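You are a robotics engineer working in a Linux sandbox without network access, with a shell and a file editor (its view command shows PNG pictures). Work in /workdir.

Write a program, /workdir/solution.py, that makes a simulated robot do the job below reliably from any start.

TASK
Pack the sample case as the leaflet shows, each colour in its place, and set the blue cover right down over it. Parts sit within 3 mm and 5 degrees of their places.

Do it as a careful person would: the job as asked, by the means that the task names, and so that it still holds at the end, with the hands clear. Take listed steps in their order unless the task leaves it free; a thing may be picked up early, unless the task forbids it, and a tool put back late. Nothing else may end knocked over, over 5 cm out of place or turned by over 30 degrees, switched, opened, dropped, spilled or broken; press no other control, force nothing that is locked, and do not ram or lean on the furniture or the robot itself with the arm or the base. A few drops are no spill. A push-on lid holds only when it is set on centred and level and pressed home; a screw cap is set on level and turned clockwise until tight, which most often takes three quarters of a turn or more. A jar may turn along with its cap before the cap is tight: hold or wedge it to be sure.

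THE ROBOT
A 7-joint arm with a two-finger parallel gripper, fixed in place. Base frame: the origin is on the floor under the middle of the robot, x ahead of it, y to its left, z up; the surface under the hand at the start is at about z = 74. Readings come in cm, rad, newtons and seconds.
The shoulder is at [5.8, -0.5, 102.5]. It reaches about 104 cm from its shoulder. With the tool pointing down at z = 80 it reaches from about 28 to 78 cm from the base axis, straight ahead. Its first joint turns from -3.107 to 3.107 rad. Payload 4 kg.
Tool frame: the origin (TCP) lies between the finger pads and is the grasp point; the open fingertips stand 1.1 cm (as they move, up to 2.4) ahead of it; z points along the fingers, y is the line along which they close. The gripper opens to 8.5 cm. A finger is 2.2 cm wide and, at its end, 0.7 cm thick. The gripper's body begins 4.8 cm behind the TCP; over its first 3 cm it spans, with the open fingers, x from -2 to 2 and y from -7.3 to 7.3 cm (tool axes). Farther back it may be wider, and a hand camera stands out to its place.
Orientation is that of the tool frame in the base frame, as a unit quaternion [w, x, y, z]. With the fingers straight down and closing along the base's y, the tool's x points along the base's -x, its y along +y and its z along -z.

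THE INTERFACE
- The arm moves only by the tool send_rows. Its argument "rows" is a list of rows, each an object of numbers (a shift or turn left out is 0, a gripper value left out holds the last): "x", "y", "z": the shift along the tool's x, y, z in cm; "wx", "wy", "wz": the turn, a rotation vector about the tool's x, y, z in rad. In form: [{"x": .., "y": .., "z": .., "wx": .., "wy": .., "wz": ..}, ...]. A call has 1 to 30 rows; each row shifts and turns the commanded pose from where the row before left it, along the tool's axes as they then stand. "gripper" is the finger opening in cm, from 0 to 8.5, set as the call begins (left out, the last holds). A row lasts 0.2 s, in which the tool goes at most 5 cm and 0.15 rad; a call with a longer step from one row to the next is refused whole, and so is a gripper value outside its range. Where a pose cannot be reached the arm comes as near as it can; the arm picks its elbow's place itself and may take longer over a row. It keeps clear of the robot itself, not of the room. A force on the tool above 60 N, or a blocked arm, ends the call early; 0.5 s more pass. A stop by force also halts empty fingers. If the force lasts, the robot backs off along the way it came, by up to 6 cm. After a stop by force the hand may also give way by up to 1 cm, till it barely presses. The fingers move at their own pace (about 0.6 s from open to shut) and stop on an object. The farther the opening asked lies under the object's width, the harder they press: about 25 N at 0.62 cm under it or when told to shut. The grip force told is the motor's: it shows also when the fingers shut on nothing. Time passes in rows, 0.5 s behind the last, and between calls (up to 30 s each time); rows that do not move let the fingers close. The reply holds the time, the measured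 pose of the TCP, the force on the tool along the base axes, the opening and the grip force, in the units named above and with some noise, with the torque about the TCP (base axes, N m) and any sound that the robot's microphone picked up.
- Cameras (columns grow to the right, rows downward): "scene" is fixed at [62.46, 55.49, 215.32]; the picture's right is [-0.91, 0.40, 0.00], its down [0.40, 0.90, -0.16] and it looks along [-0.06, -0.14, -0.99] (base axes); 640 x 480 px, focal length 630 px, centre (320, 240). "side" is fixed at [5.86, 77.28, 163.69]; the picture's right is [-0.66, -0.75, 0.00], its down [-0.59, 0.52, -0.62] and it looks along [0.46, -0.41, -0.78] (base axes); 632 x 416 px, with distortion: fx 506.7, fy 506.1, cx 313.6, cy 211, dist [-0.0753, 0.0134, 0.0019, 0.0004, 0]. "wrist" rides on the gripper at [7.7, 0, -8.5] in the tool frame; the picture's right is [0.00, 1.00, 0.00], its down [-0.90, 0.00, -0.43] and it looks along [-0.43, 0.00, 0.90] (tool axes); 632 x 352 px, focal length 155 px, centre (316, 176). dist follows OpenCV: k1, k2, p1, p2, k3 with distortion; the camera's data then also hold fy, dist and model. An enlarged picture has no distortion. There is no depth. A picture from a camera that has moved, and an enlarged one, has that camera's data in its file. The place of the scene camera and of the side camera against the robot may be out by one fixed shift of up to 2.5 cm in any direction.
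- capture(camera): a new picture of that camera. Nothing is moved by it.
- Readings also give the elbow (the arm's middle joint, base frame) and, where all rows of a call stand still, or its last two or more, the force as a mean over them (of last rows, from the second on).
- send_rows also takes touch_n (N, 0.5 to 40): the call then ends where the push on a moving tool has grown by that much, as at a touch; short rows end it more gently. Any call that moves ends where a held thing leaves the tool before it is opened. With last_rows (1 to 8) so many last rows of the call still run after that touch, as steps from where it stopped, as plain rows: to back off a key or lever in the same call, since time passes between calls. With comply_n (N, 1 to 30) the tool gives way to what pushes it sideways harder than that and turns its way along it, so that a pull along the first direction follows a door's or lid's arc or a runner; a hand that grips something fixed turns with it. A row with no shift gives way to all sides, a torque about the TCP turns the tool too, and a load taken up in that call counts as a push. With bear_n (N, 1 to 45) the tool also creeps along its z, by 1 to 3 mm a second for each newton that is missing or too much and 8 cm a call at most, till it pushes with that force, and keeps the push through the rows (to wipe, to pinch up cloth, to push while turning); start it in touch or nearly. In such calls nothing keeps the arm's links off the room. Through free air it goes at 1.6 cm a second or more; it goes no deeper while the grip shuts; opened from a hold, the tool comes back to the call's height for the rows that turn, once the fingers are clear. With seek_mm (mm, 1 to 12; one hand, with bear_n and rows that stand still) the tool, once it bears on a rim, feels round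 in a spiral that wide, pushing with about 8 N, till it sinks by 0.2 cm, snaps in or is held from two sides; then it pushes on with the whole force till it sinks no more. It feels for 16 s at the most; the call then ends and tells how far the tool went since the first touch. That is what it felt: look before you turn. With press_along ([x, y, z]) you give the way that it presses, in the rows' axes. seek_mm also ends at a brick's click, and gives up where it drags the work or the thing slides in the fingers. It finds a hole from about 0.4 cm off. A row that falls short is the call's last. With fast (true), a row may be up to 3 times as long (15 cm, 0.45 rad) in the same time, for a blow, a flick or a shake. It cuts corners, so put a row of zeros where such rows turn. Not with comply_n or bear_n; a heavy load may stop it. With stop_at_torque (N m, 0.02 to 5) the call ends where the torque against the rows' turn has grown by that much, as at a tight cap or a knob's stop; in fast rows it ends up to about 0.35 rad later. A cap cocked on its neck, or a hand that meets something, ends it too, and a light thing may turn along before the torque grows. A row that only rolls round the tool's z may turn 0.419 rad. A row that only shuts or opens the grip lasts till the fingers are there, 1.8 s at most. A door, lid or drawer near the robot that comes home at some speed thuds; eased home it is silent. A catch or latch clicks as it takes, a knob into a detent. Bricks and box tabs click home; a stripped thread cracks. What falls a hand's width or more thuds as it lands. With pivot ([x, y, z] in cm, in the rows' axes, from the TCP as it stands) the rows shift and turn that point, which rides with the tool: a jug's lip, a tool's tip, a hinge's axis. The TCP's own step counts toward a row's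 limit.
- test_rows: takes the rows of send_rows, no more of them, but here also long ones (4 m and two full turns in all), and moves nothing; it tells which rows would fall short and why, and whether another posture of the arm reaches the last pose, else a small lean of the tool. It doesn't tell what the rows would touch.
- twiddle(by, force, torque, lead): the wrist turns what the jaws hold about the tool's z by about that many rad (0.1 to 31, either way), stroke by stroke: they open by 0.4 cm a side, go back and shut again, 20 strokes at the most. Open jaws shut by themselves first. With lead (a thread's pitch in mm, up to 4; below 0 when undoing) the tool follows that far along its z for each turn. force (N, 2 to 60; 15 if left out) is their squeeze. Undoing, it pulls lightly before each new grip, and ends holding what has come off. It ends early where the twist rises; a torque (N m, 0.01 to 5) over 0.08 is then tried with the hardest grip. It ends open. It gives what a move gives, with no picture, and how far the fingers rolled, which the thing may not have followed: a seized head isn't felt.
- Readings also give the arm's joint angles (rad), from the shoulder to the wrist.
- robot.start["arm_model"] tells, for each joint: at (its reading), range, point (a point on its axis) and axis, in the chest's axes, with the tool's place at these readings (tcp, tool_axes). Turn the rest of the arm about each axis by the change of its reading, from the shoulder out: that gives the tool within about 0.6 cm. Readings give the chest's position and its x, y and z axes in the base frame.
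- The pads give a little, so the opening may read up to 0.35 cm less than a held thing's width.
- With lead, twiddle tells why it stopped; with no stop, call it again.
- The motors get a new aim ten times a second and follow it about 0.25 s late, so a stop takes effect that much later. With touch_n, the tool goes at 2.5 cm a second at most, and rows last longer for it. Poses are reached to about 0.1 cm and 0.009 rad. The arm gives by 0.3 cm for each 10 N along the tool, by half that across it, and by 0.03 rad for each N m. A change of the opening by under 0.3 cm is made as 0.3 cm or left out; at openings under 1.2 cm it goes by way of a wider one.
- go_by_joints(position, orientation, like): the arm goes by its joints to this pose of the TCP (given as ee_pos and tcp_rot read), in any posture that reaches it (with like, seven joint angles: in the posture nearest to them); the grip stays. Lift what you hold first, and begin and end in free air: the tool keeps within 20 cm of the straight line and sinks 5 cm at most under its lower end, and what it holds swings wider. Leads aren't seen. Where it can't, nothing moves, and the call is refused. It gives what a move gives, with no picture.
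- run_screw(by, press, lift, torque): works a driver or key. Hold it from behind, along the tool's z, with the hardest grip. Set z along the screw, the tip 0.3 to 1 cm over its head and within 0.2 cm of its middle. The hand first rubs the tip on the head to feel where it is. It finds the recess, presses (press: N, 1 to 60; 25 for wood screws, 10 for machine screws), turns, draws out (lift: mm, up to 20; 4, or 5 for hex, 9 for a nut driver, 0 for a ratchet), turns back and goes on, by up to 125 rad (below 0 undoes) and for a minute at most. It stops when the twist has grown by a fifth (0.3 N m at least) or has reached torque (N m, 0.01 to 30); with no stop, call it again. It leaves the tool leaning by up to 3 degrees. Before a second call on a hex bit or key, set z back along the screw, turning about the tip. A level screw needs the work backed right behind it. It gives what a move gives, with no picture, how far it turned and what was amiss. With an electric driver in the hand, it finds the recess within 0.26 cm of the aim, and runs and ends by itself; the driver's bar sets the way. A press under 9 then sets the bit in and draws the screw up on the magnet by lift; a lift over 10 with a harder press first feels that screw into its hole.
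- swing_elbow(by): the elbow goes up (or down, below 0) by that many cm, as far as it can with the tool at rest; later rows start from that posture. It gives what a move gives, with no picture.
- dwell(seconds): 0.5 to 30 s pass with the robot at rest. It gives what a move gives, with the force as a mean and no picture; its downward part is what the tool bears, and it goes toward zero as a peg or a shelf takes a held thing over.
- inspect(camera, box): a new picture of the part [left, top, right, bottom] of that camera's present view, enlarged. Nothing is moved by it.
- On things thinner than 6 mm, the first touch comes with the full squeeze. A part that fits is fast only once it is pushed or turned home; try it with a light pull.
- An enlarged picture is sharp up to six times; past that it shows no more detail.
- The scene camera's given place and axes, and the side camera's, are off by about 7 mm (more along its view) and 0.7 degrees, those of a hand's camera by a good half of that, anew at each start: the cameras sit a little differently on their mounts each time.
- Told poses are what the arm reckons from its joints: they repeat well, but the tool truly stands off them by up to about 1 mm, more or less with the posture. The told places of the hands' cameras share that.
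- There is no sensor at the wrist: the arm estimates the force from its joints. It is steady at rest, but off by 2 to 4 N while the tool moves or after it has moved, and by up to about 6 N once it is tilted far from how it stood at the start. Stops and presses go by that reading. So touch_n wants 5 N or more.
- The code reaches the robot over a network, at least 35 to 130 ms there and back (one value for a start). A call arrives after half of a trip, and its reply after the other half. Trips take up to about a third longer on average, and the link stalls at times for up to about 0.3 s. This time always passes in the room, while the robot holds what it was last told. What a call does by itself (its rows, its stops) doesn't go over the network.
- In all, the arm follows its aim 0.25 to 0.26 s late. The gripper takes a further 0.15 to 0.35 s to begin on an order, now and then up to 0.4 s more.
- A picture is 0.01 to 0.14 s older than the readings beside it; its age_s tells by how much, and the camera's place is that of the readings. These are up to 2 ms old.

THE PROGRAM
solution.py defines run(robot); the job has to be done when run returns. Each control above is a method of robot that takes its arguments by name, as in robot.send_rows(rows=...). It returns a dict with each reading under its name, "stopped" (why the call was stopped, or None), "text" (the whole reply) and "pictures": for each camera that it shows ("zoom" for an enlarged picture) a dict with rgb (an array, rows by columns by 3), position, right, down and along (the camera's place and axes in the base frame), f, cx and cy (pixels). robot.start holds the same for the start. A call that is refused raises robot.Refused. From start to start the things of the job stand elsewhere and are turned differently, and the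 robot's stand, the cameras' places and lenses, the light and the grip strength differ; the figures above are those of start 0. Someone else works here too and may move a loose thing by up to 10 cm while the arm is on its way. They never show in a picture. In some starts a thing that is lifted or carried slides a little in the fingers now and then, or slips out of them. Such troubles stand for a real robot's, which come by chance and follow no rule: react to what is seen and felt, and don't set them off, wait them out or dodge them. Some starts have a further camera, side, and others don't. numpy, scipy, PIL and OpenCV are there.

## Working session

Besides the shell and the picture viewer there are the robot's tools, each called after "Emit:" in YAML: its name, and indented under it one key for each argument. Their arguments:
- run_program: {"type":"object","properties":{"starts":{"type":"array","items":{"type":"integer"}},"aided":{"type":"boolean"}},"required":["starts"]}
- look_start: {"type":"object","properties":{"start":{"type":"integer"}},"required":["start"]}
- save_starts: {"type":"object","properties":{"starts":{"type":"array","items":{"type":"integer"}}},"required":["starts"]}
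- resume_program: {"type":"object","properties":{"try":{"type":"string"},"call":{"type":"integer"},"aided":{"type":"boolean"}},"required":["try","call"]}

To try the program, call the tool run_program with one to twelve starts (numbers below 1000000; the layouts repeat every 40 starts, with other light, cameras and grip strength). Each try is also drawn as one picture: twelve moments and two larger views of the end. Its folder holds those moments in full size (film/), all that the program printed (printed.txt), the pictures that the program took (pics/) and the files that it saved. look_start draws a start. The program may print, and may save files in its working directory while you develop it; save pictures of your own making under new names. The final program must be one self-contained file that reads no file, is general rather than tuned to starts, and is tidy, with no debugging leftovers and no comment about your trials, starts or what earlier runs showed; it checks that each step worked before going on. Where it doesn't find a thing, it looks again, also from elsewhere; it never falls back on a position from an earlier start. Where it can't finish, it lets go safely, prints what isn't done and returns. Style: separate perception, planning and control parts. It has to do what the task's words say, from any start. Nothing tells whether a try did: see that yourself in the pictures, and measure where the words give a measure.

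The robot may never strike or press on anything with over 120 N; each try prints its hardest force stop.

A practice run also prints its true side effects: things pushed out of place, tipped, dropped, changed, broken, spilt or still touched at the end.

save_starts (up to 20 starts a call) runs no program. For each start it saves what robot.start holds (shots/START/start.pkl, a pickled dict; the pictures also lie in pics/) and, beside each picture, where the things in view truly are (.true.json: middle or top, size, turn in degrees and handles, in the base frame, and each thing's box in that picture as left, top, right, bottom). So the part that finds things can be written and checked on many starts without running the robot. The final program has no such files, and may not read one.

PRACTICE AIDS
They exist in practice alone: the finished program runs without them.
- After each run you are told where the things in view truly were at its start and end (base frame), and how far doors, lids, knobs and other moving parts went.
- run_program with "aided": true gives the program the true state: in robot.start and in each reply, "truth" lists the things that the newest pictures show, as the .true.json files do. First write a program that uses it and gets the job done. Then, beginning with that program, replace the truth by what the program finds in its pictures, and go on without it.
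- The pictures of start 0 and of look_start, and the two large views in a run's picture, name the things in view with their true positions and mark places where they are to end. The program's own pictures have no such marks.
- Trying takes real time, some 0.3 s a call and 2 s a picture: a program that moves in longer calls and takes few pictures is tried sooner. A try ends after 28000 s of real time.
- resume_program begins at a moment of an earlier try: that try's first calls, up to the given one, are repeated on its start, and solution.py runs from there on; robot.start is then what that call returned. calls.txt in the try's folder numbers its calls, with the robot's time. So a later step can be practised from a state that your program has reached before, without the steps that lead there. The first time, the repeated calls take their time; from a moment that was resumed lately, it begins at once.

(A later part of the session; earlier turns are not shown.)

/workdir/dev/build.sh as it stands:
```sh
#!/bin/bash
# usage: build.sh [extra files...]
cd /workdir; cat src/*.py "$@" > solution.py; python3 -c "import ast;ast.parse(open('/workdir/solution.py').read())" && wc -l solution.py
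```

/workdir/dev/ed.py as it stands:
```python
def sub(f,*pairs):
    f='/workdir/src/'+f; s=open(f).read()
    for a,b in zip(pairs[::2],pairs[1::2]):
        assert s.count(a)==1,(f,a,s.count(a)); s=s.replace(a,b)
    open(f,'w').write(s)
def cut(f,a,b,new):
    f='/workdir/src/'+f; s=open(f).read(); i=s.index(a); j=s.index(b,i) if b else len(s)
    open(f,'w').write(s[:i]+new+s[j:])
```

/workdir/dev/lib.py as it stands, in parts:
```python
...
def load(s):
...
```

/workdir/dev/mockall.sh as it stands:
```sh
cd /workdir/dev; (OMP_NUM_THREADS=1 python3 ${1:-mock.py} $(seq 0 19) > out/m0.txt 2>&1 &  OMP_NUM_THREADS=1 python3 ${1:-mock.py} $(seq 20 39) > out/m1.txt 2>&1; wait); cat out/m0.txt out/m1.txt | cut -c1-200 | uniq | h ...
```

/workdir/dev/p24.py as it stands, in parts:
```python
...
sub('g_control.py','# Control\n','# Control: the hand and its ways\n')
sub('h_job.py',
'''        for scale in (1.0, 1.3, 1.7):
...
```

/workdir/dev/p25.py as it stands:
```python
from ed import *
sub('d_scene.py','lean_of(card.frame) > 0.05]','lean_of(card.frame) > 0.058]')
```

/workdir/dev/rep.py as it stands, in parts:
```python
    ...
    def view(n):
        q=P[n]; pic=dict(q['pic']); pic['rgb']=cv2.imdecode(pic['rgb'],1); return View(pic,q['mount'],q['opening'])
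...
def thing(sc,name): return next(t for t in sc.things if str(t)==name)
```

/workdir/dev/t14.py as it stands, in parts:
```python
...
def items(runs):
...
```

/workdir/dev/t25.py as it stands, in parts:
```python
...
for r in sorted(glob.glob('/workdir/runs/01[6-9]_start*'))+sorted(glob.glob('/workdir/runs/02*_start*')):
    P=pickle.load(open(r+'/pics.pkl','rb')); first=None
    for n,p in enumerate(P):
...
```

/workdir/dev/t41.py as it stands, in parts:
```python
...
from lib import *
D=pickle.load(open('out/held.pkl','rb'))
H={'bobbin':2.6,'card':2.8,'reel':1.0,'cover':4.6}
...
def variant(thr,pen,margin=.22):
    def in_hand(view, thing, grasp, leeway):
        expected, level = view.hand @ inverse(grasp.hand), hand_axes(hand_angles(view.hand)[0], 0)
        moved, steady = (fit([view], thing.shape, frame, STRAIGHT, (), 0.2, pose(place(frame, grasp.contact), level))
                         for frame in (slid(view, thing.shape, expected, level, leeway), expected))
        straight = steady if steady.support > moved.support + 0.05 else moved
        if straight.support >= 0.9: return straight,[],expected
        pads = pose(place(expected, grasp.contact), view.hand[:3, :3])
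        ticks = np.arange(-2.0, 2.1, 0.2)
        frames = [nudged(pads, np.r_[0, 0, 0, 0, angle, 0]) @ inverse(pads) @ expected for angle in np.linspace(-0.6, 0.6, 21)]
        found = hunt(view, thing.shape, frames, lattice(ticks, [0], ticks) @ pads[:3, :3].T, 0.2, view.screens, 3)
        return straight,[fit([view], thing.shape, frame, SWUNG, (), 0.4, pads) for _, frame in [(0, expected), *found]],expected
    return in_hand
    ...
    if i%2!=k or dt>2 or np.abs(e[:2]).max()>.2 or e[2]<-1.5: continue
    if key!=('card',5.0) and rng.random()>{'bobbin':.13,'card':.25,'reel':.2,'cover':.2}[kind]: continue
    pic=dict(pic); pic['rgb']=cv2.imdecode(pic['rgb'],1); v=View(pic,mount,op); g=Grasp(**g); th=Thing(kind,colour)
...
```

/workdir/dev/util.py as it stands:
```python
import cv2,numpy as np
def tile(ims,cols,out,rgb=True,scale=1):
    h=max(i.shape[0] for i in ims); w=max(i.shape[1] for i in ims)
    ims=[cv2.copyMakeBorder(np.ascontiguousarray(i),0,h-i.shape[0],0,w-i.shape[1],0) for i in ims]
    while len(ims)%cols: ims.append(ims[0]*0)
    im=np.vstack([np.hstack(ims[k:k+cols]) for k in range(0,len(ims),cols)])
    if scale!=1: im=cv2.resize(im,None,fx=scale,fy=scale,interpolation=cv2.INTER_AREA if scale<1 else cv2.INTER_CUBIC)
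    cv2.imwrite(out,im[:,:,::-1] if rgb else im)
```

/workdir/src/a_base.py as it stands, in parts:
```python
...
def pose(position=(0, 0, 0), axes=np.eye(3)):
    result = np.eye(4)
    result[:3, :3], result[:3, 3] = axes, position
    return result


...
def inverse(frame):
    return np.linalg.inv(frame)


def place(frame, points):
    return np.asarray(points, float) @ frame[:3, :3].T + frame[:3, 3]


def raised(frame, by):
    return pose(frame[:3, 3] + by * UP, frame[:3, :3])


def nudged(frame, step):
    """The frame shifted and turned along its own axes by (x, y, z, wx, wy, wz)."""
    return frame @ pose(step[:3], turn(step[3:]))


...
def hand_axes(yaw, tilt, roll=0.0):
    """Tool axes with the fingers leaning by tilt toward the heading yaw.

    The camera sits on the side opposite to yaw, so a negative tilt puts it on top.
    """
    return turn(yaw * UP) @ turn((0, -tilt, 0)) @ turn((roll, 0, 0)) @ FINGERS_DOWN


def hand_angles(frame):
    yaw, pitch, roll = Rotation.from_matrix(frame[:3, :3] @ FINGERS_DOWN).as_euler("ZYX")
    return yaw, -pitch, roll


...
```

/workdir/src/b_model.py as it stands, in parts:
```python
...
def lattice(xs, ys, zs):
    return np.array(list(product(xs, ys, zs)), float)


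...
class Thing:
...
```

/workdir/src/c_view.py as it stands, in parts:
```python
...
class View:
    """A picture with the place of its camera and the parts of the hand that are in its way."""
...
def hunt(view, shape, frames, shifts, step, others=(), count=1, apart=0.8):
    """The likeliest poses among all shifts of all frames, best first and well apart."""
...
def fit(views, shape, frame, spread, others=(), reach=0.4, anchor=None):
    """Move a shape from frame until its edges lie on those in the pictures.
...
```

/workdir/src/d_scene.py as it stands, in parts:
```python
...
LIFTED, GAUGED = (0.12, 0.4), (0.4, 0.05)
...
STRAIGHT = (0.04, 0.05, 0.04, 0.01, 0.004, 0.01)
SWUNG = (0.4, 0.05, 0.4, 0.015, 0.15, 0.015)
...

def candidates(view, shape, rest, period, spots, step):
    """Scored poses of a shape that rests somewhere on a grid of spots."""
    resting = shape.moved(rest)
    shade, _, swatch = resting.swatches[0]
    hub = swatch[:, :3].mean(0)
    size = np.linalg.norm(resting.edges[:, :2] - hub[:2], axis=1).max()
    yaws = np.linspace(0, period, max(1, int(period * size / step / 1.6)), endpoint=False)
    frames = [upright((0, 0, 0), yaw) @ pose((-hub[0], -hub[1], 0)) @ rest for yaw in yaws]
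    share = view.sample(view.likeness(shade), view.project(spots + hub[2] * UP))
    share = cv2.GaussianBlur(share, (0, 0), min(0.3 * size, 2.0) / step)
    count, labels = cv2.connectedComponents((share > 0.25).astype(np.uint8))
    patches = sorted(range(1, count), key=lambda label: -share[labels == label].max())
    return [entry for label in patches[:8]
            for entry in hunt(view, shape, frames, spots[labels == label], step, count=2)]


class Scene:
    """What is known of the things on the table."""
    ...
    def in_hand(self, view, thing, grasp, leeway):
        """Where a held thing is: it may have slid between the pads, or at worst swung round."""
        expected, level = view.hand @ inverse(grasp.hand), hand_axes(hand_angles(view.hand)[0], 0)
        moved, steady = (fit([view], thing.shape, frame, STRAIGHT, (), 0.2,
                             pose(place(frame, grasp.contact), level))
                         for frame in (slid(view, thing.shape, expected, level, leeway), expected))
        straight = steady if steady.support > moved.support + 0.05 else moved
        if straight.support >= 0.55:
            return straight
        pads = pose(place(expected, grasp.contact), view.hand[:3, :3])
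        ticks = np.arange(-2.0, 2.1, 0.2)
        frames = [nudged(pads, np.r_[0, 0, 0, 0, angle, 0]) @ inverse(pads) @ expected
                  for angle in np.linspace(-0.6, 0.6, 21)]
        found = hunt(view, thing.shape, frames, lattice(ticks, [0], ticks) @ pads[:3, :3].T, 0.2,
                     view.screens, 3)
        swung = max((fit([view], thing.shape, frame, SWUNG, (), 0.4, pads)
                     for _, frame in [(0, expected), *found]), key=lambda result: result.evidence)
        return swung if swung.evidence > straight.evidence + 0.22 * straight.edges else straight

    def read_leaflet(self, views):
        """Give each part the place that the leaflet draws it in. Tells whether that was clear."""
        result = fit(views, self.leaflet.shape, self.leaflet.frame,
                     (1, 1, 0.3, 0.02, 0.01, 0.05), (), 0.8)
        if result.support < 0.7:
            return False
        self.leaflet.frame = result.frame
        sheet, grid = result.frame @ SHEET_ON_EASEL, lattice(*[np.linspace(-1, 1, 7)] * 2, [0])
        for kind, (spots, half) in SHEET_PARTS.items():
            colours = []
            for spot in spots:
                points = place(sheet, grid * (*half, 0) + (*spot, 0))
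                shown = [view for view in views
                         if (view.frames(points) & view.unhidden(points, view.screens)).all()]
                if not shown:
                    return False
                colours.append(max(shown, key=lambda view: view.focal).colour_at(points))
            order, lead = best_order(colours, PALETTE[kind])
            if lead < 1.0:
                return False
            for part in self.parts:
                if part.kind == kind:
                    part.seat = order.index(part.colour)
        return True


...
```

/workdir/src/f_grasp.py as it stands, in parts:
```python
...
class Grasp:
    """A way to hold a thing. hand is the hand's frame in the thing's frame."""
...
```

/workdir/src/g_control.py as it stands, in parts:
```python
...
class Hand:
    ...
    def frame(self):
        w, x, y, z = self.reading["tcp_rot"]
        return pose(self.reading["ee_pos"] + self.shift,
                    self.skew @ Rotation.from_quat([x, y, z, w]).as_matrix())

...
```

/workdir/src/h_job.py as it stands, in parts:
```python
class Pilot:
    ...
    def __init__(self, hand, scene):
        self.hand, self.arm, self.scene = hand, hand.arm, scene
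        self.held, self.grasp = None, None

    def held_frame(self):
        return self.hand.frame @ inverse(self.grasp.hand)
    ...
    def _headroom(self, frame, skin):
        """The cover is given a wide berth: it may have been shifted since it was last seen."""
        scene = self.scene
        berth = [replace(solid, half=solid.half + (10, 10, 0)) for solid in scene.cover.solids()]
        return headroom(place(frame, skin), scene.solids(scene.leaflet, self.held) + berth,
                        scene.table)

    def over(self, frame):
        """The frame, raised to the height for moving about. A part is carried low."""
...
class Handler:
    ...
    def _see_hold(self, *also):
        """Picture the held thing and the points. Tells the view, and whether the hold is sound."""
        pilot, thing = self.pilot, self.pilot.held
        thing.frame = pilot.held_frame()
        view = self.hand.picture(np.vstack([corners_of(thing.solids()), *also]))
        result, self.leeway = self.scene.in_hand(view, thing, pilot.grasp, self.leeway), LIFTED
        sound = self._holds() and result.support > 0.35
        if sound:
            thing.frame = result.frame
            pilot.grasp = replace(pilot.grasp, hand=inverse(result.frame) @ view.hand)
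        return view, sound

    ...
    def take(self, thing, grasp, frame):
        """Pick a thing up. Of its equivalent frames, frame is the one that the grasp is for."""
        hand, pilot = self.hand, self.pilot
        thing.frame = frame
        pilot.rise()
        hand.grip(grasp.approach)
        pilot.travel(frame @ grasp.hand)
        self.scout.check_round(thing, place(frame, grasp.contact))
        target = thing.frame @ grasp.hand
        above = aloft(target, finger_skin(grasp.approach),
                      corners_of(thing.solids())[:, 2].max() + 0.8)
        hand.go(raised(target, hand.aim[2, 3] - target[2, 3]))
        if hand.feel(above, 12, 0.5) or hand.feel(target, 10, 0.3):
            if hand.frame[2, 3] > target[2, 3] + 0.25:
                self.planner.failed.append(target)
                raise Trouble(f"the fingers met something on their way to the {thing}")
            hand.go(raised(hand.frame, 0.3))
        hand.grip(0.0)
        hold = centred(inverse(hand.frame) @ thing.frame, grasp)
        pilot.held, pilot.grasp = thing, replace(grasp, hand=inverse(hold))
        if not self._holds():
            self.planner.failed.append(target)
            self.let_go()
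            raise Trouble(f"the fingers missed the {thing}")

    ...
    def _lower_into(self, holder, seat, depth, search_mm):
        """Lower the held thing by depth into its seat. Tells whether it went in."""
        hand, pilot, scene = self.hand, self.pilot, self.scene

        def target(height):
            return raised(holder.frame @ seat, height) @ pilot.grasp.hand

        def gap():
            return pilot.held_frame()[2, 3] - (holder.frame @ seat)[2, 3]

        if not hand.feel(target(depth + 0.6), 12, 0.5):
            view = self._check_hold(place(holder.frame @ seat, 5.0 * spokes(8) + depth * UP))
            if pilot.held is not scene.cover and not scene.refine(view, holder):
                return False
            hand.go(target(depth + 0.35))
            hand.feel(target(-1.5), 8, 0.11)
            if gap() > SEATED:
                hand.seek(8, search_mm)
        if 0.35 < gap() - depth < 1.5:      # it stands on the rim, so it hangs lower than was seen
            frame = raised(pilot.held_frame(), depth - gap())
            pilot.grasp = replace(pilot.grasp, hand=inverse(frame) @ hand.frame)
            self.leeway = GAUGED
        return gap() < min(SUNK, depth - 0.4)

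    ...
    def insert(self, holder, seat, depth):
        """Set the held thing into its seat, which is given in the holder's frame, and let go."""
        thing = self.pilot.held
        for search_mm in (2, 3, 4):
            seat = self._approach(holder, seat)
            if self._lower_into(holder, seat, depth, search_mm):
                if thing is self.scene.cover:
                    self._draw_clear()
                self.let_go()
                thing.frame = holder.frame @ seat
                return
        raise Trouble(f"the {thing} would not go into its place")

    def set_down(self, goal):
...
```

```bash
cd /workdir/dev && sed -i "s#^    P=pickle.load(open(r+'/pics.pkl','rb')); first=None#    if not __import__('os').path.exists(r+'/pics.pkl'): continue\n    P=pickle.load(open(r+'/pics.pkl','rb')); first=None#" t25.py && python3 t25.py | tail -1 && sed -i "s#for _, frame in \[(0, expected), \*found\]\]#for frame in [expected,*[f for _,f in found],*frames[4:17:3][:2],*frames[4:17:3][3:]]]#; s#'bobbin':.13,'card':.25,'reel':.2,'cover':.2#'bobbin':.06,'card':.1,'reel':.08,'cover':.3#" t41.py && (python3 t41.py 0 & python3 t41.py 1; wait); cat > t42.py <<'E'
import pickle,numpy as np
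R=pickle.load(open('out/sw0.pkl','rb'))+pickle.load(open('out/sw1.pkl','rb'))
def ev(thr,pen,up,margin,nc,both=False):
    T={}
    for key,c,r,n,st,sw in R:
        res=st
        if st[0]<thr and sw:
            sc=lambda s:s[2]-s[1]*(pen*np.linalg.norm(s[3])+up*max(s[3][2],0))
            b=max(sw[:-4] if not nc else sw,key=sc)
            if (sc(b)>sc(st)+margin*st[1]) if both else (b[2]>st[2]+margin*st[1]): res=b
        t=T.setdefault(key,{}).setdefault(c,[0,0,0]); t[0]+=1; t[1]+=abs(res[4])>.25 or res[6]>4 or abs(res[5])>.6; t[2]+=res[5]>.9
    print((thr,pen,up,margin,nc,both))
    for k in sorted(T):
        if T[k][0,0,0][0]>5: print('   ',k,T[k][0,0,0][0],' '.join(f'{t[1]}/{t[2]}' for t in T[k].values()))
for a in ((.55,0,0,.22,0),(.78,.1,.1,.22,0),(.78,.1,.1,.22,1),(.78,.2,.2,.22,1),(.78,.1,.3,.22,1),(.78,.1,.1,.22,1,True),(.85,.1,.2,.18,1,True)): ev(*a)
E
python3 t42.py
```

```text
1429
(0.55, 0, 0, 0.22, 0, False)
    ('bobbin', 2.6) 29 0/0 0/0 0/0 16/0 5/0 3/0 2/0
    ('card', 0.7) 36 0/0 0/0 2/1 36/0 36/1 36/1 36/2
    ('card', 5.0) 56 1/0 2/1 4/4 40/1 26/0 36/11 26/4
    ('cover', 1.8) 13 0/0 0/0 0/0 0/0 0/0 0/0 0/0
    ('cover', 7.0) 10 0/0 0/0 0/0 1/0 2/0 1/0 1/0
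    ('reel', 5.4) 17 0/0 0/0 0/0 0/0 2/0 0/0 0/0
(0.78, 0.1, 0.1, 0.22, 0, False)
    ('bobbin', 2.6) 29 0/0 0/0 0/0 2/0 2/0 2/0 2/0
    ('card', 0.7) 36 1/0 1/0 4/2 36/0 34/0 33/1 36/2
    ('card', 5.0) 56 2/0 2/1 4/3 23/1 14/1 22/8 23/3
    ('cover', 1.8) 13 0/0 0/0 0/0 0/0 0/0 0/0 0/0
    ('cover', 7.0) 10 0/0 0/0 0/0 0/0 0/0 1/0 0/0
    ('reel', 5.4) 17 0/0 0/0 0/0 0/0 0/0 0/0 0/0
(0.78, 0.1, 0.1, 0.22, 1, False)
    ('bobbin', 2.6) 29 0/0 1/0 0/0 1/0 2/0 1/0 0/0
    ('card', 0.7) 36 2/0 1/0 4/2 36/0 31/0 30/1 30/0
    ('card', 5.0) 56 3/0 3/2 4/4 12/0 7/0 11/1 9/0
    ('cover', 1.8) 13 0/0 0/0 0/0 0/0 0/0 0/0 0/0
    ('cover', 7.0) 10 0/0 0/0 0/0 0/0 0/0 0/0 0/0
    ('reel', 5.4) 17 0/0 0/0 0/0 0/0 0/0 0/0 0/0
(0.78, 0.2, 0.2, 0.22, 1, False)
    ('bobbin', 2.6) 29 0/0 1/0 0/0 1/0 2/0 1/0 0/0
    ('card', 0.7) 36 2/0 1/0 3/2 35/0 30/0 30/1 30/0
    ('card', 5.0) 56 2/0 2/1 4/4 10/0 5/0 9/1 8/0
    ('cover', 1.8) 13 0/0 0/0 0/0 0/0 0/0 0/0 0/0
    ('cover', 7.0) 10 0/0 0/0 0/0 0/0 0/0 0/0 0/0
    ('reel', 5.4) 17 0/0 0/0 0/0 0/0 0/0 0/0 0/0
(0.78, 0.1, 0.3, 0.22, 1, False)
    ('bobbin', 2.6) 29 0/0 1/0 0/0 1/0 2/0 1/0 1/0
    ('card', 0.7) 36 2/0 1/0 4/2 35/0 30/0 30/1 30/0
    ('card', 5.0) 56 3/0 3/2 4/4 12/0 7/0 11/1 8/0
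    ('cover', 1.8) 13 0/0 0/0 0/0 0/0 0/0 0/0 0/0
    ('cover', 7.0) 10 0/0 0/0 0/0 0/0 0/0 0/0 0/0
    ('reel', 5.4) 17 0/0 0/0 0/0 0/0 0/0 0/0 0/0
(0.78, 0.1, 0.1, 0.22, 1, True)
    ('bobbin', 2.6) 29 0/0 1/0 0/0 1/0 2/0 1/0 0/0
    ('card', 0.7) 36 2/0 1/0 4/2 36/0 31/0 30/1 30/0
    ('card', 5.0) 56 3/0 3/2 5/5 11/0 7/0 11/1 9/0
    ('cover', 1.8) 13 0/0 0/0 0/0 0/0 0/0 0/0 0/0
    ('cover', 7.0) 10 0/0 0/0 0/0 0/0 0/0 0/0 0/0
    ('reel', 5.4) 17 0/0 0/0 0/0 0/0 0/0 0/0 0/0
(0.85, 0.1, 0.2, 0.18, 1, True)
    ('bobbin', 2.6) 29 0/0 1/0 0/0 1/0 2/0 1/0 0/0
    ('card', 0.7) 36 2/0 1/0 4/2 32/0 27/0 24/1 23/0
    ('card', 5.0) 56 3/0 3/2 7/6 8/0 7/0 11/1 7/0
    ('cover', 1.8) 13 0/0 0/0 0/0 0/0 0/0 0/0 0/0
    ('cover', 7.0) 10 0/0 0/0 0/0 0/0 0/0 0/0 0/0
    ('reel', 5.4) 17 0/0 0/0 0/0 0/0 0/0 0/0 0/0
```

```bash
cd /workdir/dev && python3 - <<'E'
exec(open('t42.py').read().split('for a in')[0])
for key,c,r,n,st,sw in R:
    if c[2]==0 and st[0]<.78 and sw:
        b=max(sw,key=lambda s:s[2]-s[1]*(.2*np.linalg.norm(s[3])+.2*max(s[3][2],0)))
        res=b if b[2]>st[2]+.22*st[1] else st
        if abs(res[4])>.25 or res[6]>4 or abs(res[5])>.6: print(key,c,r,n,'st',np.round([st[0],st[1],*st[4:]],2),'sw',np.round([b[0],b[1],*b[4:]],2),res is b)
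for a in ((.72,.2,.2,.22,1),(.78,.2,.2,.3,1),(.78,.25,0,.25,1)): ev(*a)
E
```

```text
('card', 5.0) (0.05, 1.2, 0) 019_start11 84 st [5.4e-01 5.4e+01 4.0e-02 7.0e-02 6.0e-02] sw [ 0.71 66.   -0.08  1.53 14.5 ] True
('bobbin', 2.6) (0, 0.6, 0) 020_start13 44 st [ 5.3e-01  5.8e+01 -3.0e-02 -5.4e-01  9.0e-02] sw [ 0.76 62.   -0.96  0.14 10.89] True
('card', 5.0) (0, 0.6, 0) 021_start54 62 st [ 4.8e-01  5.6e+01 -2.0e-02 -1.0e-02  7.4e-01] sw [ 0.73 55.    0.34  0.46  4.6 ] True
('card', 0.7) (0, 0, 0) 22_start383 61 st [ 6.3e-01  3.5e+01  3.0e-02 -8.0e-02  1.1e-01] sw [ 0.81 36.    0.26  0.15  0.15] True
('card', 0.7) (0, 0.6, 0) 22_start383 61 st [ 0.63 35.    0.04 -0.04  0.09] sw [ 0.81 36.    0.27  0.17  0.11] True
('card', 5.0) (0, 0, 0) 22_start635 58 st [7.3e-01 5.5e+01 2.0e-02 3.0e-02 2.2e-01] sw [ 0.92 64.   -3.75  0.41 35.37] True
('card', 5.0) (0.05, 1.2, 0) 22_start718 69 st [5.3e-01 6.0e+01 6.0e-02 4.0e-02 9.0e-02] sw [ 0.78 65.    3.15  1.32 37.35] True
('card', 5.0) (0, 0, 0) 23_start808 61 st [ 0.74 54.   -0.    0.27  0.29] sw [ 0.94 51.   -1.15  0.07 16.63] True
('card', 5.0) (0, 0.6, 0) 23_start808 61 st [7.7e-01 5.3e+01 3.0e-02 5.4e-01 1.2e-01] sw [ 0.97 72.   -0.82  1.23 12.69] True
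('card', 5.0) (0.05, 1.2, 0) 23_start808 61 st [ 0.7  54.    0.11  1.17  0.43] sw [ 0.97 62.   -0.81  1.25 12.77] True
('card', 0.7) (0, 0, 0) 23_start884 60 st [ 0.71 35.    0.06 -0.07  0.25] sw [ 0.8  45.   -0.77 -0.18  9.13] True
('card', 0.7) (0.05, 1.2, 0) 23_start884 60 st [ 7.1e-01  3.5e+01  8.0e-02 -1.0e-02  2.3e-01] sw [ 0.81 42.    0.52  1.04  5.28] True
(0.72, 0.2, 0.2, 0.22, 1, False)
    ('bobbin', 2.6) 29 0/0 1/0 0/0 3/0 2/0 1/0 0/0
    ('card', 0.7) 36 2/0 1/0 3/2 35/0 34/0 33/1 32/0
    ('card', 5.0) 56 0/0 1/0 4/4 12/0 6/0 12/1 8/0
    ('cover', 1.8) 13 0/0 0/0 0/0 0/0 0/0 0/0 0/0
    ('cover', 7.0) 10 0/0 0/0 0/0 0/0 0/0 0/0 0/0
    ('reel', 5.4) 17 0/0 0/0 0/0 0/0 0/0 0/0 0/0
(0.78, 0.2, 0.2, 0.3, 1, False)
    ('bobbin', 2.6) 29 0/0 1/0 0/0 2/0 2/0 2/0 1/0
    ('card', 0.7) 36 1/0 0/0 2/1 36/0 31/0 33/1 30/0
    ('card', 5.0) 56 1/0 2/1 4/4 13/0 6/0 9/1 9/0
    ('cover', 1.8) 13 0/0 0/0 0/0 0/0 0/0 0/0 0/0
    ('cover', 7.0) 10 0/0 0/0 0/0 0/0 0/0 0/0 0/0
    ('reel', 5.4) 17 0/0 0/0 0/0 0/0 0/0 0/0 0/0
(0.78, 0.25, 0, 0.25, 1, False)
    ('bobbin', 2.6) 29 0/0 1/0 0/0 2/0 2/0 2/0 1/0
    ('card', 0.7) 36 2/0 1/0 3/2 36/0 30/0 31/1 31/0
    ('card', 5.0) 56 1/0 2/1 4/4 9/0 4/0 9/2 9/0
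    ('cover', 1.8) 13 0/0 0/0 0/0 0/0 0/0 0/0 0/0
    ('cover', 7.0) 10 0/0 0/0 0/0 0/0 0/0 0/0 0/0
    ('reel', 5.4) 17 0/0 0/0 0/0 0/0 0/0 0/0 0/0
```

```bash
cd /workdir/dev && cat > t42.py <<'E'
import pickle,numpy as np,itertools
R=pickle.load(open('out/sw0.pkl','rb'))+pickle.load(open('out/sw1.pkl','rb'))
def ev(thr,pen,up,margin,mode,show=False):
    T={}
    for key,c,r,n,st,sw in R:
        res=st
        if st[0]<thr and sw:
            base=(lambda s:s[2]/st[1]) if mode==0 else (lambda s:(1.5*s[0]-.5)*min(1,s[1]/st[1]))
            sc=lambda s:base(s)-(pen*np.linalg.norm(s[3])+up*max(s[3][2],0))
            b=max(sw,key=sc)
            if sc(b)>base(st)+margin: res=b
        t=T.setdefault(key,{}).setdefault(c,[0,0,0]); t[0]+=1; t[1]+=abs(res[4])>.25 or res[6]>4 or abs(res[5])>.6; t[2]+=res[5]>.9
    tot=lambda f,j=1:sum(t[j] for k in T for c,t in T[k].items() if f(k,c))
    print((thr,pen,up,margin,mode),'none',tot(lambda k,c:c==(0,0,0)),'slide',tot(lambda k,c:c[2]==0 and c[1]),'swing',tot(lambda k,c:c[2] and k[1]>1),'high',tot(lambda k,c:1,2))
    for k in sorted(T):
        if show and T[k][0,0,0][0]>5: print('   ',k,T[k][0,0,0][0],' '.join(f'{t[1]}/{t[2]}' for t in T[k].values()))
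if __name__=='__main__':
  for a in itertools.product((.7,.8),(.1,.2),(0,.2),(.15,.25),(0,1)): ev(*a)
E
python3 t42.py
```

```text
(0.7, 0.1, 0, 0.15, 0) none 2 slide 11 swing 49 high 10
(0.7, 0.1, 0, 0.15, 1) none 2 slide 8 swing 48 high 7
(0.7, 0.1, 0, 0.25, 0) none 2 slide 10 swing 53 high 10
(0.7, 0.1, 0, 0.25, 1) none 1 slide 7 swing 52 high 7
(0.7, 0.1, 0.2, 0.15, 0) none 2 slide 11 swing 54 high 10
(0.7, 0.1, 0.2, 0.15, 1) none 2 slide 8 swing 50 high 7
(0.7, 0.1, 0.2, 0.25, 0) none 1 slide 10 swing 58 high 10
(0.7, 0.1, 0.2, 0.25, 1) none 1 slide 7 swing 55 high 7
(0.7, 0.2, 0, 0.15, 0) none 2 slide 9 swing 46 high 10
(0.7, 0.2, 0, 0.15, 1) none 1 slide 8 swing 44 high 8
(0.7, 0.2, 0, 0.25, 0) none 1 slide 6 swing 50 high 8
(0.7, 0.2, 0, 0.25, 1) none 0 slide 5 swing 51 high 7
(0.7, 0.2, 0.2, 0.15, 0) none 1 slide 8 swing 47 high 7
(0.7, 0.2, 0.2, 0.15, 1) none 1 slide 8 swing 47 high 7
(0.7, 0.2, 0.2, 0.25, 0) none 0 slide 6 swing 52 high 5
(0.7, 0.2, 0.2, 0.25, 1) none 0 slide 5 swing 55 high 5
(0.8, 0.1, 0, 0.15, 0) none 5 slide 15 swing 36 high 13
(0.8, 0.1, 0, 0.15, 1) none 4 slide 11 swing 35 high 9
(0.8, 0.1, 0, 0.25, 0) none 4 slide 13 swing 41 high 12
(0.8, 0.1, 0, 0.25, 1) none 1 slide 7 swing 41 high 6
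(0.8, 0.1, 0.2, 0.15, 0) none 5 slide 15 swing 41 high 13
(0.8, 0.1, 0.2, 0.15, 1) none 4 slide 10 swing 37 high 8
(0.8, 0.1, 0.2, 0.25, 0) none 3 slide 12 swing 46 high 11
(0.8, 0.1, 0.2, 0.25, 1) none 1 slide 7 swing 44 high 6
(0.8, 0.2, 0, 0.15, 0) none 5 slide 13 swing 33 high 13
(0.8, 0.2, 0, 0.15, 1) none 2 slide 11 swing 31 high 10
(0.8, 0.2, 0, 0.25, 0) none 2 slide 7 swing 40 high 8
(0.8, 0.2, 0, 0.25, 1) none 0 slide 5 swing 43 high 6
(0.8, 0.2, 0.2, 0.15, 0) none 4 slide 10 swing 34 high 8
(0.8, 0.2, 0.2, 0.15, 1) none 2 slide 8 swing 34 high 6
(0.8, 0.2, 0.2, 0.25, 0) none 1 slide 7 swing 42 high 5
(0.8, 0.2, 0.2, 0.25, 1) none 0 slide 5 swing 47 high 4
```

```bash
cd /workdir/dev && python3 t26.py q > out/t26_before.txt 2>&1 & cd /workdir/dev; sleep 5; cat > p26.py <<'E'
from ed import *
cut('d_scene.py','        if straight.support >= 0.55:\n','    def read_leaflet(','''        if straight.support >= 0.8:
            return straight
        pads = pose(place(expected, grasp.contact), view.hand[:3, :3])

        def rating(result):
            """Its edges speak for a fit; a long way from the pads, above all upward, against it."""
            slide = place(result.frame, grasp.contact) - pads[:3, 3]
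            return (result.evidence / max(result.edges, straight.edges, 1)
                    - 0.2 * (np.linalg.norm(slide) + max(slide[2], 0.0)))

        swung = max(swings(view, thing.shape, expected, pads), key=rating)
        return swung if rating(swung) > straight.evidence / max(straight.edges, 1) + 0.25 else straight

''')
sub('d_scene.py','''        return swung if rating(swung) > straight.evidence / max(straight.edges, 1) + 0.25 else straight
''','''        bar = straight.evidence / max(straight.edges, 1) + 0.25
        return swung if rating(swung) > bar else straight
''',
'''def candidates(view,''','''def swings(view, shape, frame, pads):
    """Fits of a held shape that may have swung round from frame, about the y axis of pads."""
    frames = [nudged(pads, np.r_[0, 0, 0, 0, angle, 0]) @ inverse(pads) @ frame
              for angle in np.linspace(-0.6, 0.6, 21)]
    ticks = np.arange(-2.0, 2.1, 0.2)
    shifts = lattice(ticks, [0], ticks) @ pads[:3, :3].T
    found = [frame for _, frame in hunt(view, shape, frames, shifts, 0.2, view.screens, 3)]
    return [fit([view], shape, frame, SWUNG, (), 0.4, pads) for frame in frames[4:17:3] + found]


def candidates(view,''')
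sub('h_job.py',
'''        self.held, self.grasp = None, None
''','''        self.held, self.grasp = None, None
        self.sag = 0.0          # how much lower than it seems to the held thing may hang
''',
'''                        scene.table)

    def over''','''                        scene.table) - self.sag

    def over''',
'''        if sound:
            thing.frame = result.frame
''','''        if sound:
            pilot.sag += max(0.0, result.frame[2, 3] - thing.frame[2, 3])
            thing.frame = result.frame
''',
'''        pilot.held, pilot.grasp = thing, replace(grasp, hand=inverse(hold))
''','''        pilot.held, pilot.grasp, pilot.sag = thing, replace(grasp, hand=inverse(hold)), 0.0
''',
'''        if 0.35 < gap() - depth < 1.5: ''','''        if 0.35 < gap() - depth < 2.0: ''',
'''                thing.frame = holder.frame @ seat
                return
''','''                thing.frame = holder.frame @ seat
                return
            self.pilot.sag += 1.0
''')
sub('h_job.py',"# how much lower than it seems to the held thing may hang","# by how much the held thing may hang lower than it seems to")
E
python3 p26.py; cd ..; dev/build.sh; awk 'length>100{print FILENAME": "FNR": "length}' src/*.py; cd dev; python3 t40.py | tail -5; timeout 540 python3 t26.py q > out/t26_after.txt 2>&1; wait; cat out/t26_before.txt out/t26_after.txt
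```

```text
2378 solution.py
259 steady 0.80 66 swung 0.83 63 [-0.02  0.1  -0.36 -0.02  0.01  0.  ] result 0.80 [ 0.05 -0.   -0.01 -0.   -0.   -0.  ]
262 steady 0.81 62 swung 0.83 63 [-0.01  0.09 -0.36 -0.03  0.    0.  ] result 0.81 [ 0.03  0.01 -0.01  0.    0.    0.  ]
269 steady 0.80 64 swung 0.86 63 [ 0.01  0.15 -0.52 -0.04 -0.    0.  ] result 0.80 [ 0.04  0.01 -0.01  0.   -0.    0.  ]
283 steady 0.26 58 swung 0.65 69 [ 0.13 -0.04  0.54  0.02 -0.01 -0.  ] result 0.64 [ 0.06  0.06  0.24  0.   -0.    0.  ]
1.00 n54 hang 5.55 lean 0.12 | 1.00 n54 hang 5.54 lean 0.12 | 1.00 n54 hang 5.57 lean 0.12 | 1.00 n54 hang 5.54 lean 0.12 | 1.00 n53 hang 5.39 lean 0.13 | 1.00 n54 hang 5.51 lean 0.12 | 1.00 n54 hang 5.54 lean 0.12 | 1.00 n54 hang 5.50 lean 0.12 | 1.00 n54 hang 5.49 lean 0.12 | 1.00 n54 hang 5.53 lean 0.12 | 1.00 n54 hang 5.52 lean 0.12 | 1.00 n54 hang 5.51 lean 0.12 | 1.00 n53 hang 5.39 lean 0.13 | 1.00 n54 hang 5.47 lean 0.12 | 1.00 n54 hang 5.53 lean 0.12 | 1.00 n54 hang 5.57 lean 0.12 | 1.00 n53 hang 5.38 lean 0.13 | 1.00 n54 hang 5.56 lean 0.12 | 1.00 n54 hang 5.50 lean 0.12 | 1.00 n54 hang 5.46 lean 0.12 | 1.00 n54 hang 5.52 lean 0.12 | 1.00 n54 hang 5.50 lean 0.12 | 1.00 n54 hang 5.53 lean 0.12 | 1.00 n54 hang 5.53 lean 0.12 | bobbin 651 (0, 0):0 (0.1, 0):7 (-0.1, 0):4 (0, 0.3):3 (0, 0.6):6 (0.05, 1.2):10 (-0.05, 2.0):10 (0, -0.5):9 | sd [0.021 0.059] [0.059 0.088] mean [-0.009 -0.015] [-0.004 -0.007]
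card 440 (0, 0):8 (0.1, 0):9 (-0.1, 0):11 (0, 0.3):7 (0, 0.6):14 (0.05, 1.2):26 (-0.05, 2.0):32 (0, -0.5):58 | sd [0.071 0.09 ] [0.099 0.123] mean [0.024 0.045] [0.037 0.079]
reel 215 (0, 0):0 (0.1, 0):0 (-0.1, 0):0 (0, 0.3):0 (0, 0.6):0 (0.05, 1.2):0 (-0.05, 2.0):0 (0, -0.5):0 | sd [0.018 0.041] [0.018 0.042] mean [0.001 0.022] [0.003 0.026]
cover 100 (0, 0):0 (0.1, 0):0 (-0.1, 0):0 (0, 0.3):0 (0, 0.6):0 (0.05, 1.2):0 (-0.05, 2.0):0 (0, -0.5):0 | sd [0.031 0.055] [0.031 0.057] mean [0.01  0.017] [0.008 0.021]
```

```bash
cd /workdir/dev; (python3 t26.py q card reel > out/t26_after1.txt 2>&1 & python3 t26.py q bobbin cover > out/t26_after2.txt 2>&1; wait); cat out/t26_after1.txt out/t26_after2.txt; bash mockall.sh 2>&1 | awk '{print $1,$3}' | tr '\n' ';'
```

```text
card 440 (0, 0):16 (0.1, 0):10 (-0.1, 0):20 (0, 0.3):12 (0, 0.6):16 (0.05, 1.2):25 (-0.05, 2.0):37 (0, -0.5):65 | sd [0.053 0.089] [0.047 0.118] mean [0.017 0.043] [0.032 0.08 ]
reel 215 (0, 0):0 (0.1, 0):0 (-0.1, 0):0 (0, 0.3):0 (0, 0.6):0 (0.05, 1.2):0 (-0.05, 2.0):0 (0, -0.5):0 | sd [0.018 0.041] [0.018 0.042] mean [0.001 0.022] [0.003 0.026]
bobbin 651 (0, 0):1 (0.1, 0):4 (-0.1, 0):3 (0, 0.3):3 (0, 0.6):8 (0.05, 1.2):10 (-0.05, 2.0):10 (0, -0.5):10 | sd [0.029 0.058] [0.02  0.087] mean [-0.01  -0.015] [-0.007 -0.004]
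cover 100 (0, 0):0 (0.1, 0):0 (-0.1, 0):0 (0, 0.3):0 (0, 0.6):0 (0.05, 1.2):0 (-0.05, 2.0):0 (0, -0.5):0 | sd [0.031 0.055] [0.031 0.057] mean [0.01  0.017] [0.008 0.021]
Still running in the background as job /tmp/bash_jobs.1000/f30a083a9582 (pid 10190).
```

```bash
cd /workdir/dev; tail -1 /tmp/bash_jobs.1000/f30a083a9582/stdout; echo; cat > t43.py <<'E'
from lib import *
D=pickle.load(open('out/held.pkl','rb')); sc=Scene()
H={'bobbin':2.6,'card':2.8}
for r,n,pic,mount,op,kind,colour,g,e,dt in D:
    if kind not in H or dt>3 or np.abs(e[:2]).max()>.27 or e[2]<-1.5: continue
    pic=dict(pic); pic['rgb']=cv2.imdecode(pic['rgb'],1); v=View(pic,mount,op); g=Grasp(**g); th=Thing(kind,colour)
    ref=v.hand@inverse(g.hand)
    if e[2]<-.27: ref=raised(ref,e[2])
    ax=hand_axes(hand_angles(v.hand)[0],0)[:,0]
    res=sc.in_hand(v,th,replace(g,hand=inverse(ref)@v.hand),LIFTED)
    st=fit([v],th.shape,ref,STRAIGHT,(),0.2,pose(place(ref,g.contact),hand_axes(hand_angles(v.hand)[0],0)))
    d=place(res.frame,(0,0,H[kind]))-place(ref,(0,0,H[kind])); a=np.degrees(np.arccos(np.clip(res.frame[:3,2]@ref[:3,2],-1,1)))
    if abs(d@ax)>.17 or abs(d[2])>.45 or a>3: print(r,n,th,g.width,f'dx {d@ax:.2f} dz {d[2]:.2f} a {a:.1f} sup {res.support:.2f}/{res.edges} steady {st.support:.2f}/{st.edges} | true dx {e@ax:.2f} dz {e[2]:.2f} dt {dt:.1f}')
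E
python3 t43.py
```

```text
0 0;1 0;2 0;3 0;4 0;5 0;6 0;7 0;8 0;9 0;10 0;11 0;12 0;13 0;14 0;15 0;16 0;17 0;18 0;19 0;20 0;21 0;22 0;23 0;24 0;25 0;26 0;27 0;28 0;29 0;30 0;31 0;32 0;33 0;34 0;35 0;36 0;37 0;38 0;39 0;
019_start11 80 teal card 0.7 dx -0.32 dz -0.01 a 6.3 sup 1.00/15 steady 0.50/14 | true dx -0.08 dz -0.20 dt 0.3
020_start12 66 pink card 0.7 dx -0.06 dz 0.73 a 0.0 sup 0.71/45 steady 0.60/45 | true dx -0.31 dz 0.54 dt 0.2
020_start12 67 pink card 0.7 dx -0.06 dz 0.74 a 0.1 sup 0.71/45 steady 0.58/45 | true dx -0.26 dz 0.46 dt 0.2
020_start13 45 orange bobbin 2.6 dx -0.51 dz 0.09 a 11.0 sup 0.92/62 steady 0.70/60 | true dx 0.09 dz 0.05 dt 0.2
020_start13 72 cream card 0.7 dx -0.20 dz -0.02 a 7.2 sup 0.91/33 steady 0.60/35 | true dx 0.13 dz 0.06 dt 0.2
21_start218 42 cream card 0.7 dx -0.19 dz 0.03 a 7.2 sup 0.91/33 steady 0.59/34 | true dx 0.06 dz 0.01 dt 0.2
021_start54 61 pink card 5.0 dx 0.27 dz 0.29 a 1.0 sup 0.70/54 steady 0.39/56 | true dx 0.07 dz -0.00 dt 2.9
22_start552 51 pink card 0.7 dx -0.29 dz -0.15 a 10.8 sup 0.85/47 steady 0.69/35 | true dx 0.07 dz -0.04 dt 0.1
22_start718 71 pink card 0.7 dx -0.22 dz -0.08 a 10.8 sup 0.87/46 steady 0.63/35 | true dx 0.14 dz -0.11 dt 0.3
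22_start718 72 pink card 0.7 dx 0.00 dz 0.06 a 9.7 sup 0.93/43 steady 0.63/35 | true dx 0.13 dz -0.12 dt 0.4
022_start77 55 pink card 0.7 dx 0.12 dz 0.51 a 0.0 sup 1.00/19 steady 0.60/15 | true dx -0.14 dz -0.53 dt 0.3
022_start77 56 pink card 0.7 dx 0.13 dz 0.48 a 0.1 sup 0.84/19 steady 0.80/15 | true dx -0.10 dz -0.49 dt 0.3
23_start767 50 pink card 0.7 dx -0.27 dz -0.13 a 9.1 sup 0.94/47 steady 0.66/35 | true dx -0.01 dz -0.05 dt 0.2
23_start767 51 pink card 0.7 dx -0.30 dz -0.16 a 8.6 sup 0.89/45 steady 0.71/35 | true dx -0.02 dz 0.01 dt 0.2
23_start808 45 cream card 0.7 dx -0.23 dz -0.13 a 10.1 sup 0.93/46 steady 0.69/36 | true dx 0.11 dz -0.53 dt 1.8
5_start1422 46 teal card 0.7 dx -0.18 dz 0.24 a 0.2 sup 0.74/43 steady 0.53/45 | true dx -0.19 dz -0.03 dt 0.3
5_start1422 47 teal card 0.7 dx -0.18 dz 0.23 a 0.1 sup 0.91/43 steady 0.76/45 | true dx -0.18 dz -0.01 dt 0.3
```

```bash
cd /workdir && grep -n "swings\|straight.support\|def in_hand" src/*.py && sed -n '/def in_hand/,/^    def [a-z_]*(self/p' src/d_scene.py
```

```text
src/d_scene.py:67:def swings(view, shape, frame, pads):
src/d_scene.py:381:    def in_hand(self, view, thing, grasp, leeway):
src/d_scene.py:388:        if straight.support >= 0.8:
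src/d_scene.py:398:        swung = max(swings(view, thing.shape, expected, pads), key=rating)
    def in_hand(self, view, thing, grasp, leeway):
        """Where a held thing is: it may have slid between the pads, or at worst swung round."""
        expected, level = view.hand @ inverse(grasp.hand), hand_axes(hand_angles(view.hand)[0], 0)
        moved, steady = (fit([view], thing.shape, frame, STRAIGHT, (), 0.2,
                             pose(place(frame, grasp.contact), level))
                         for frame in (slid(view, thing.shape, expected, level, leeway), expected))
        straight = steady if steady.support > moved.support + 0.05 else moved
        if straight.support >= 0.8:
            return straight
        pads = pose(place(expected, grasp.contact), view.hand[:3, :3])

        def rating(result):
            """Its edges speak for a fit; a long way from the pads, above all upward, against it."""
            slide = place(result.frame, grasp.contact) - pads[:3, 3]
            return (result.evidence / max(result.edges, straight.edges, 1)
                    - 0.2 * (np.linalg.norm(slide) + max(slide[2], 0.0)))

        swung = max(swings(view, thing.shape, expected, pads), key=rating)
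        bar = straight.evidence / max(straight.edges, 1) + 0.25
        return swung if rating(swung) > bar else straight

    def read_leaflet(self, views):
```

```bash
cd /workdir && cat dev/t43.py; cat dev/t40.py; cat dev/ed.py; cat dev/build.sh
```

```text
from lib import *
D=pickle.load(open('out/held.pkl','rb')); sc=Scene()
H={'bobbin':2.6,'card':2.8}
for r,n,pic,mount,op,kind,colour,g,e,dt in D:
    if kind not in H or dt>3 or np.abs(e[:2]).max()>.27 or e[2]<-1.5: continue
    pic=dict(pic); pic['rgb']=cv2.imdecode(pic['rgb'],1); v=View(pic,mount,op); g=Grasp(**g); th=Thing(kind,colour)
    ref=v.hand@inverse(g.hand)
    if e[2]<-.27: ref=raised(ref,e[2])
    ax=hand_axes(hand_angles(v.hand)[0],0)[:,0]
    res=sc.in_hand(v,th,replace(g,hand=inverse(ref)@v.hand),LIFTED)
    st=fit([v],th.shape,ref,STRAIGHT,(),0.2,pose(place(ref,g.contact),hand_axes(hand_angles(v.hand)[0],0)))
    d=place(res.frame,(0,0,H[kind]))-place(ref,(0,0,H[kind])); a=np.degrees(np.arccos(np.clip(res.frame[:3,2]@ref[:3,2],-1,1)))
    if abs(d@ax)>.17 or abs(d[2])>.45 or a>3: print(r,n,th,g.width,f'dx {d@ax:.2f} dz {d[2]:.2f} a {a:.1f} sup {res.support:.2f}/{res.edges} steady {st.support:.2f}/{st.edges} | true dx {e@ax:.2f} dz {e[2]:.2f} dt {dt:.1f}')
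from t39 import *
sc=Scene(); t=thing(sc,'teal card')
g0=[g for g in grasps_of('card') if g.width==5.0 and g.cost<3.2 and abs(np.degrees(hand_angles(g.hand)[1])-5)<1][0]
v=V(262,4.95); yaw=hand_angles(v.hand)[0]-np.pi/2
f=upright((48.3,29.9,v.hand[2,3]-3.95),yaw)
g=replace(g0,hand=inverse(f)@v.hand); print(g.hand.round(2))
ims=[]
for n in (259,262,269,283):
    v=V(n,4.95); e=v.hand@inverse(g.hand)
    st=fit([v],t.shape,e,STRAIGHT,(),0.2,pose(place(e,g.contact),hand_axes(hand_angles(v.hand)[0],0)))
    sw=fit([v],t.shape,e,SWUNG,(),0.4,pose(place(e,g.contact),v.hand[:3,:3]))
    r=sc.in_hand(v,t,g,LIFTED)
    print(n,f'steady {st.support:.2f} {st.edges} swung {sw.support:.2f} {sw.edges}',step_between(e,sw.frame).round(2),f'result {r.support:.2f}',step_between(e,r.frame).round(2))
    if n==262: ims.append(draw(v,t.shape,[e,r.frame])[380:,60:620])
cv2.imwrite('out/a.png',cv2.resize(ims[0],None,fx=1.5,fy=1.5))
# robustness of the first estimate to the assumed hold
rng=np.random.default_rng(0); v=V(259,4.95)
for k in range(24):
    d=np.r_[0,rng.normal()*.15,rng.normal()*.15,rng.normal()*.03,0,0]
    gg=replace(g0,hand=nudged(np.eye(4),d)@g0.hand); r=sc.in_hand(v,t,gg,LIFTED)
    print(f'{r.support:.2f} n{r.edges} hang {v.hand[2,3]-r.frame[2,3]:.2f} lean {lean_of(r.frame):.2f}',end=' | ')
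def sub(f,*pairs):
    f='/workdir/src/'+f; s=open(f).read()
    for a,b in zip(pairs[::2],pairs[1::2]):
        assert s.count(a)==1,(f,a,s.count(a)); s=s.replace(a,b)
    open(f,'w').write(s)
def cut(f,a,b,new):
    f='/workdir/src/'+f; s=open(f).read(); i=s.index(a); j=s.index(b,i) if b else len(s)
    open(f,'w').write(s[:i]+new+s[j:])
#!/bin/bash
# usage: build.sh [extra files...]
cd /workdir; cat src/*.py "$@" > solution.py; python3 -c "import ast;ast.parse(open('/workdir/solution.py').read())" && wc -l solution.py
```

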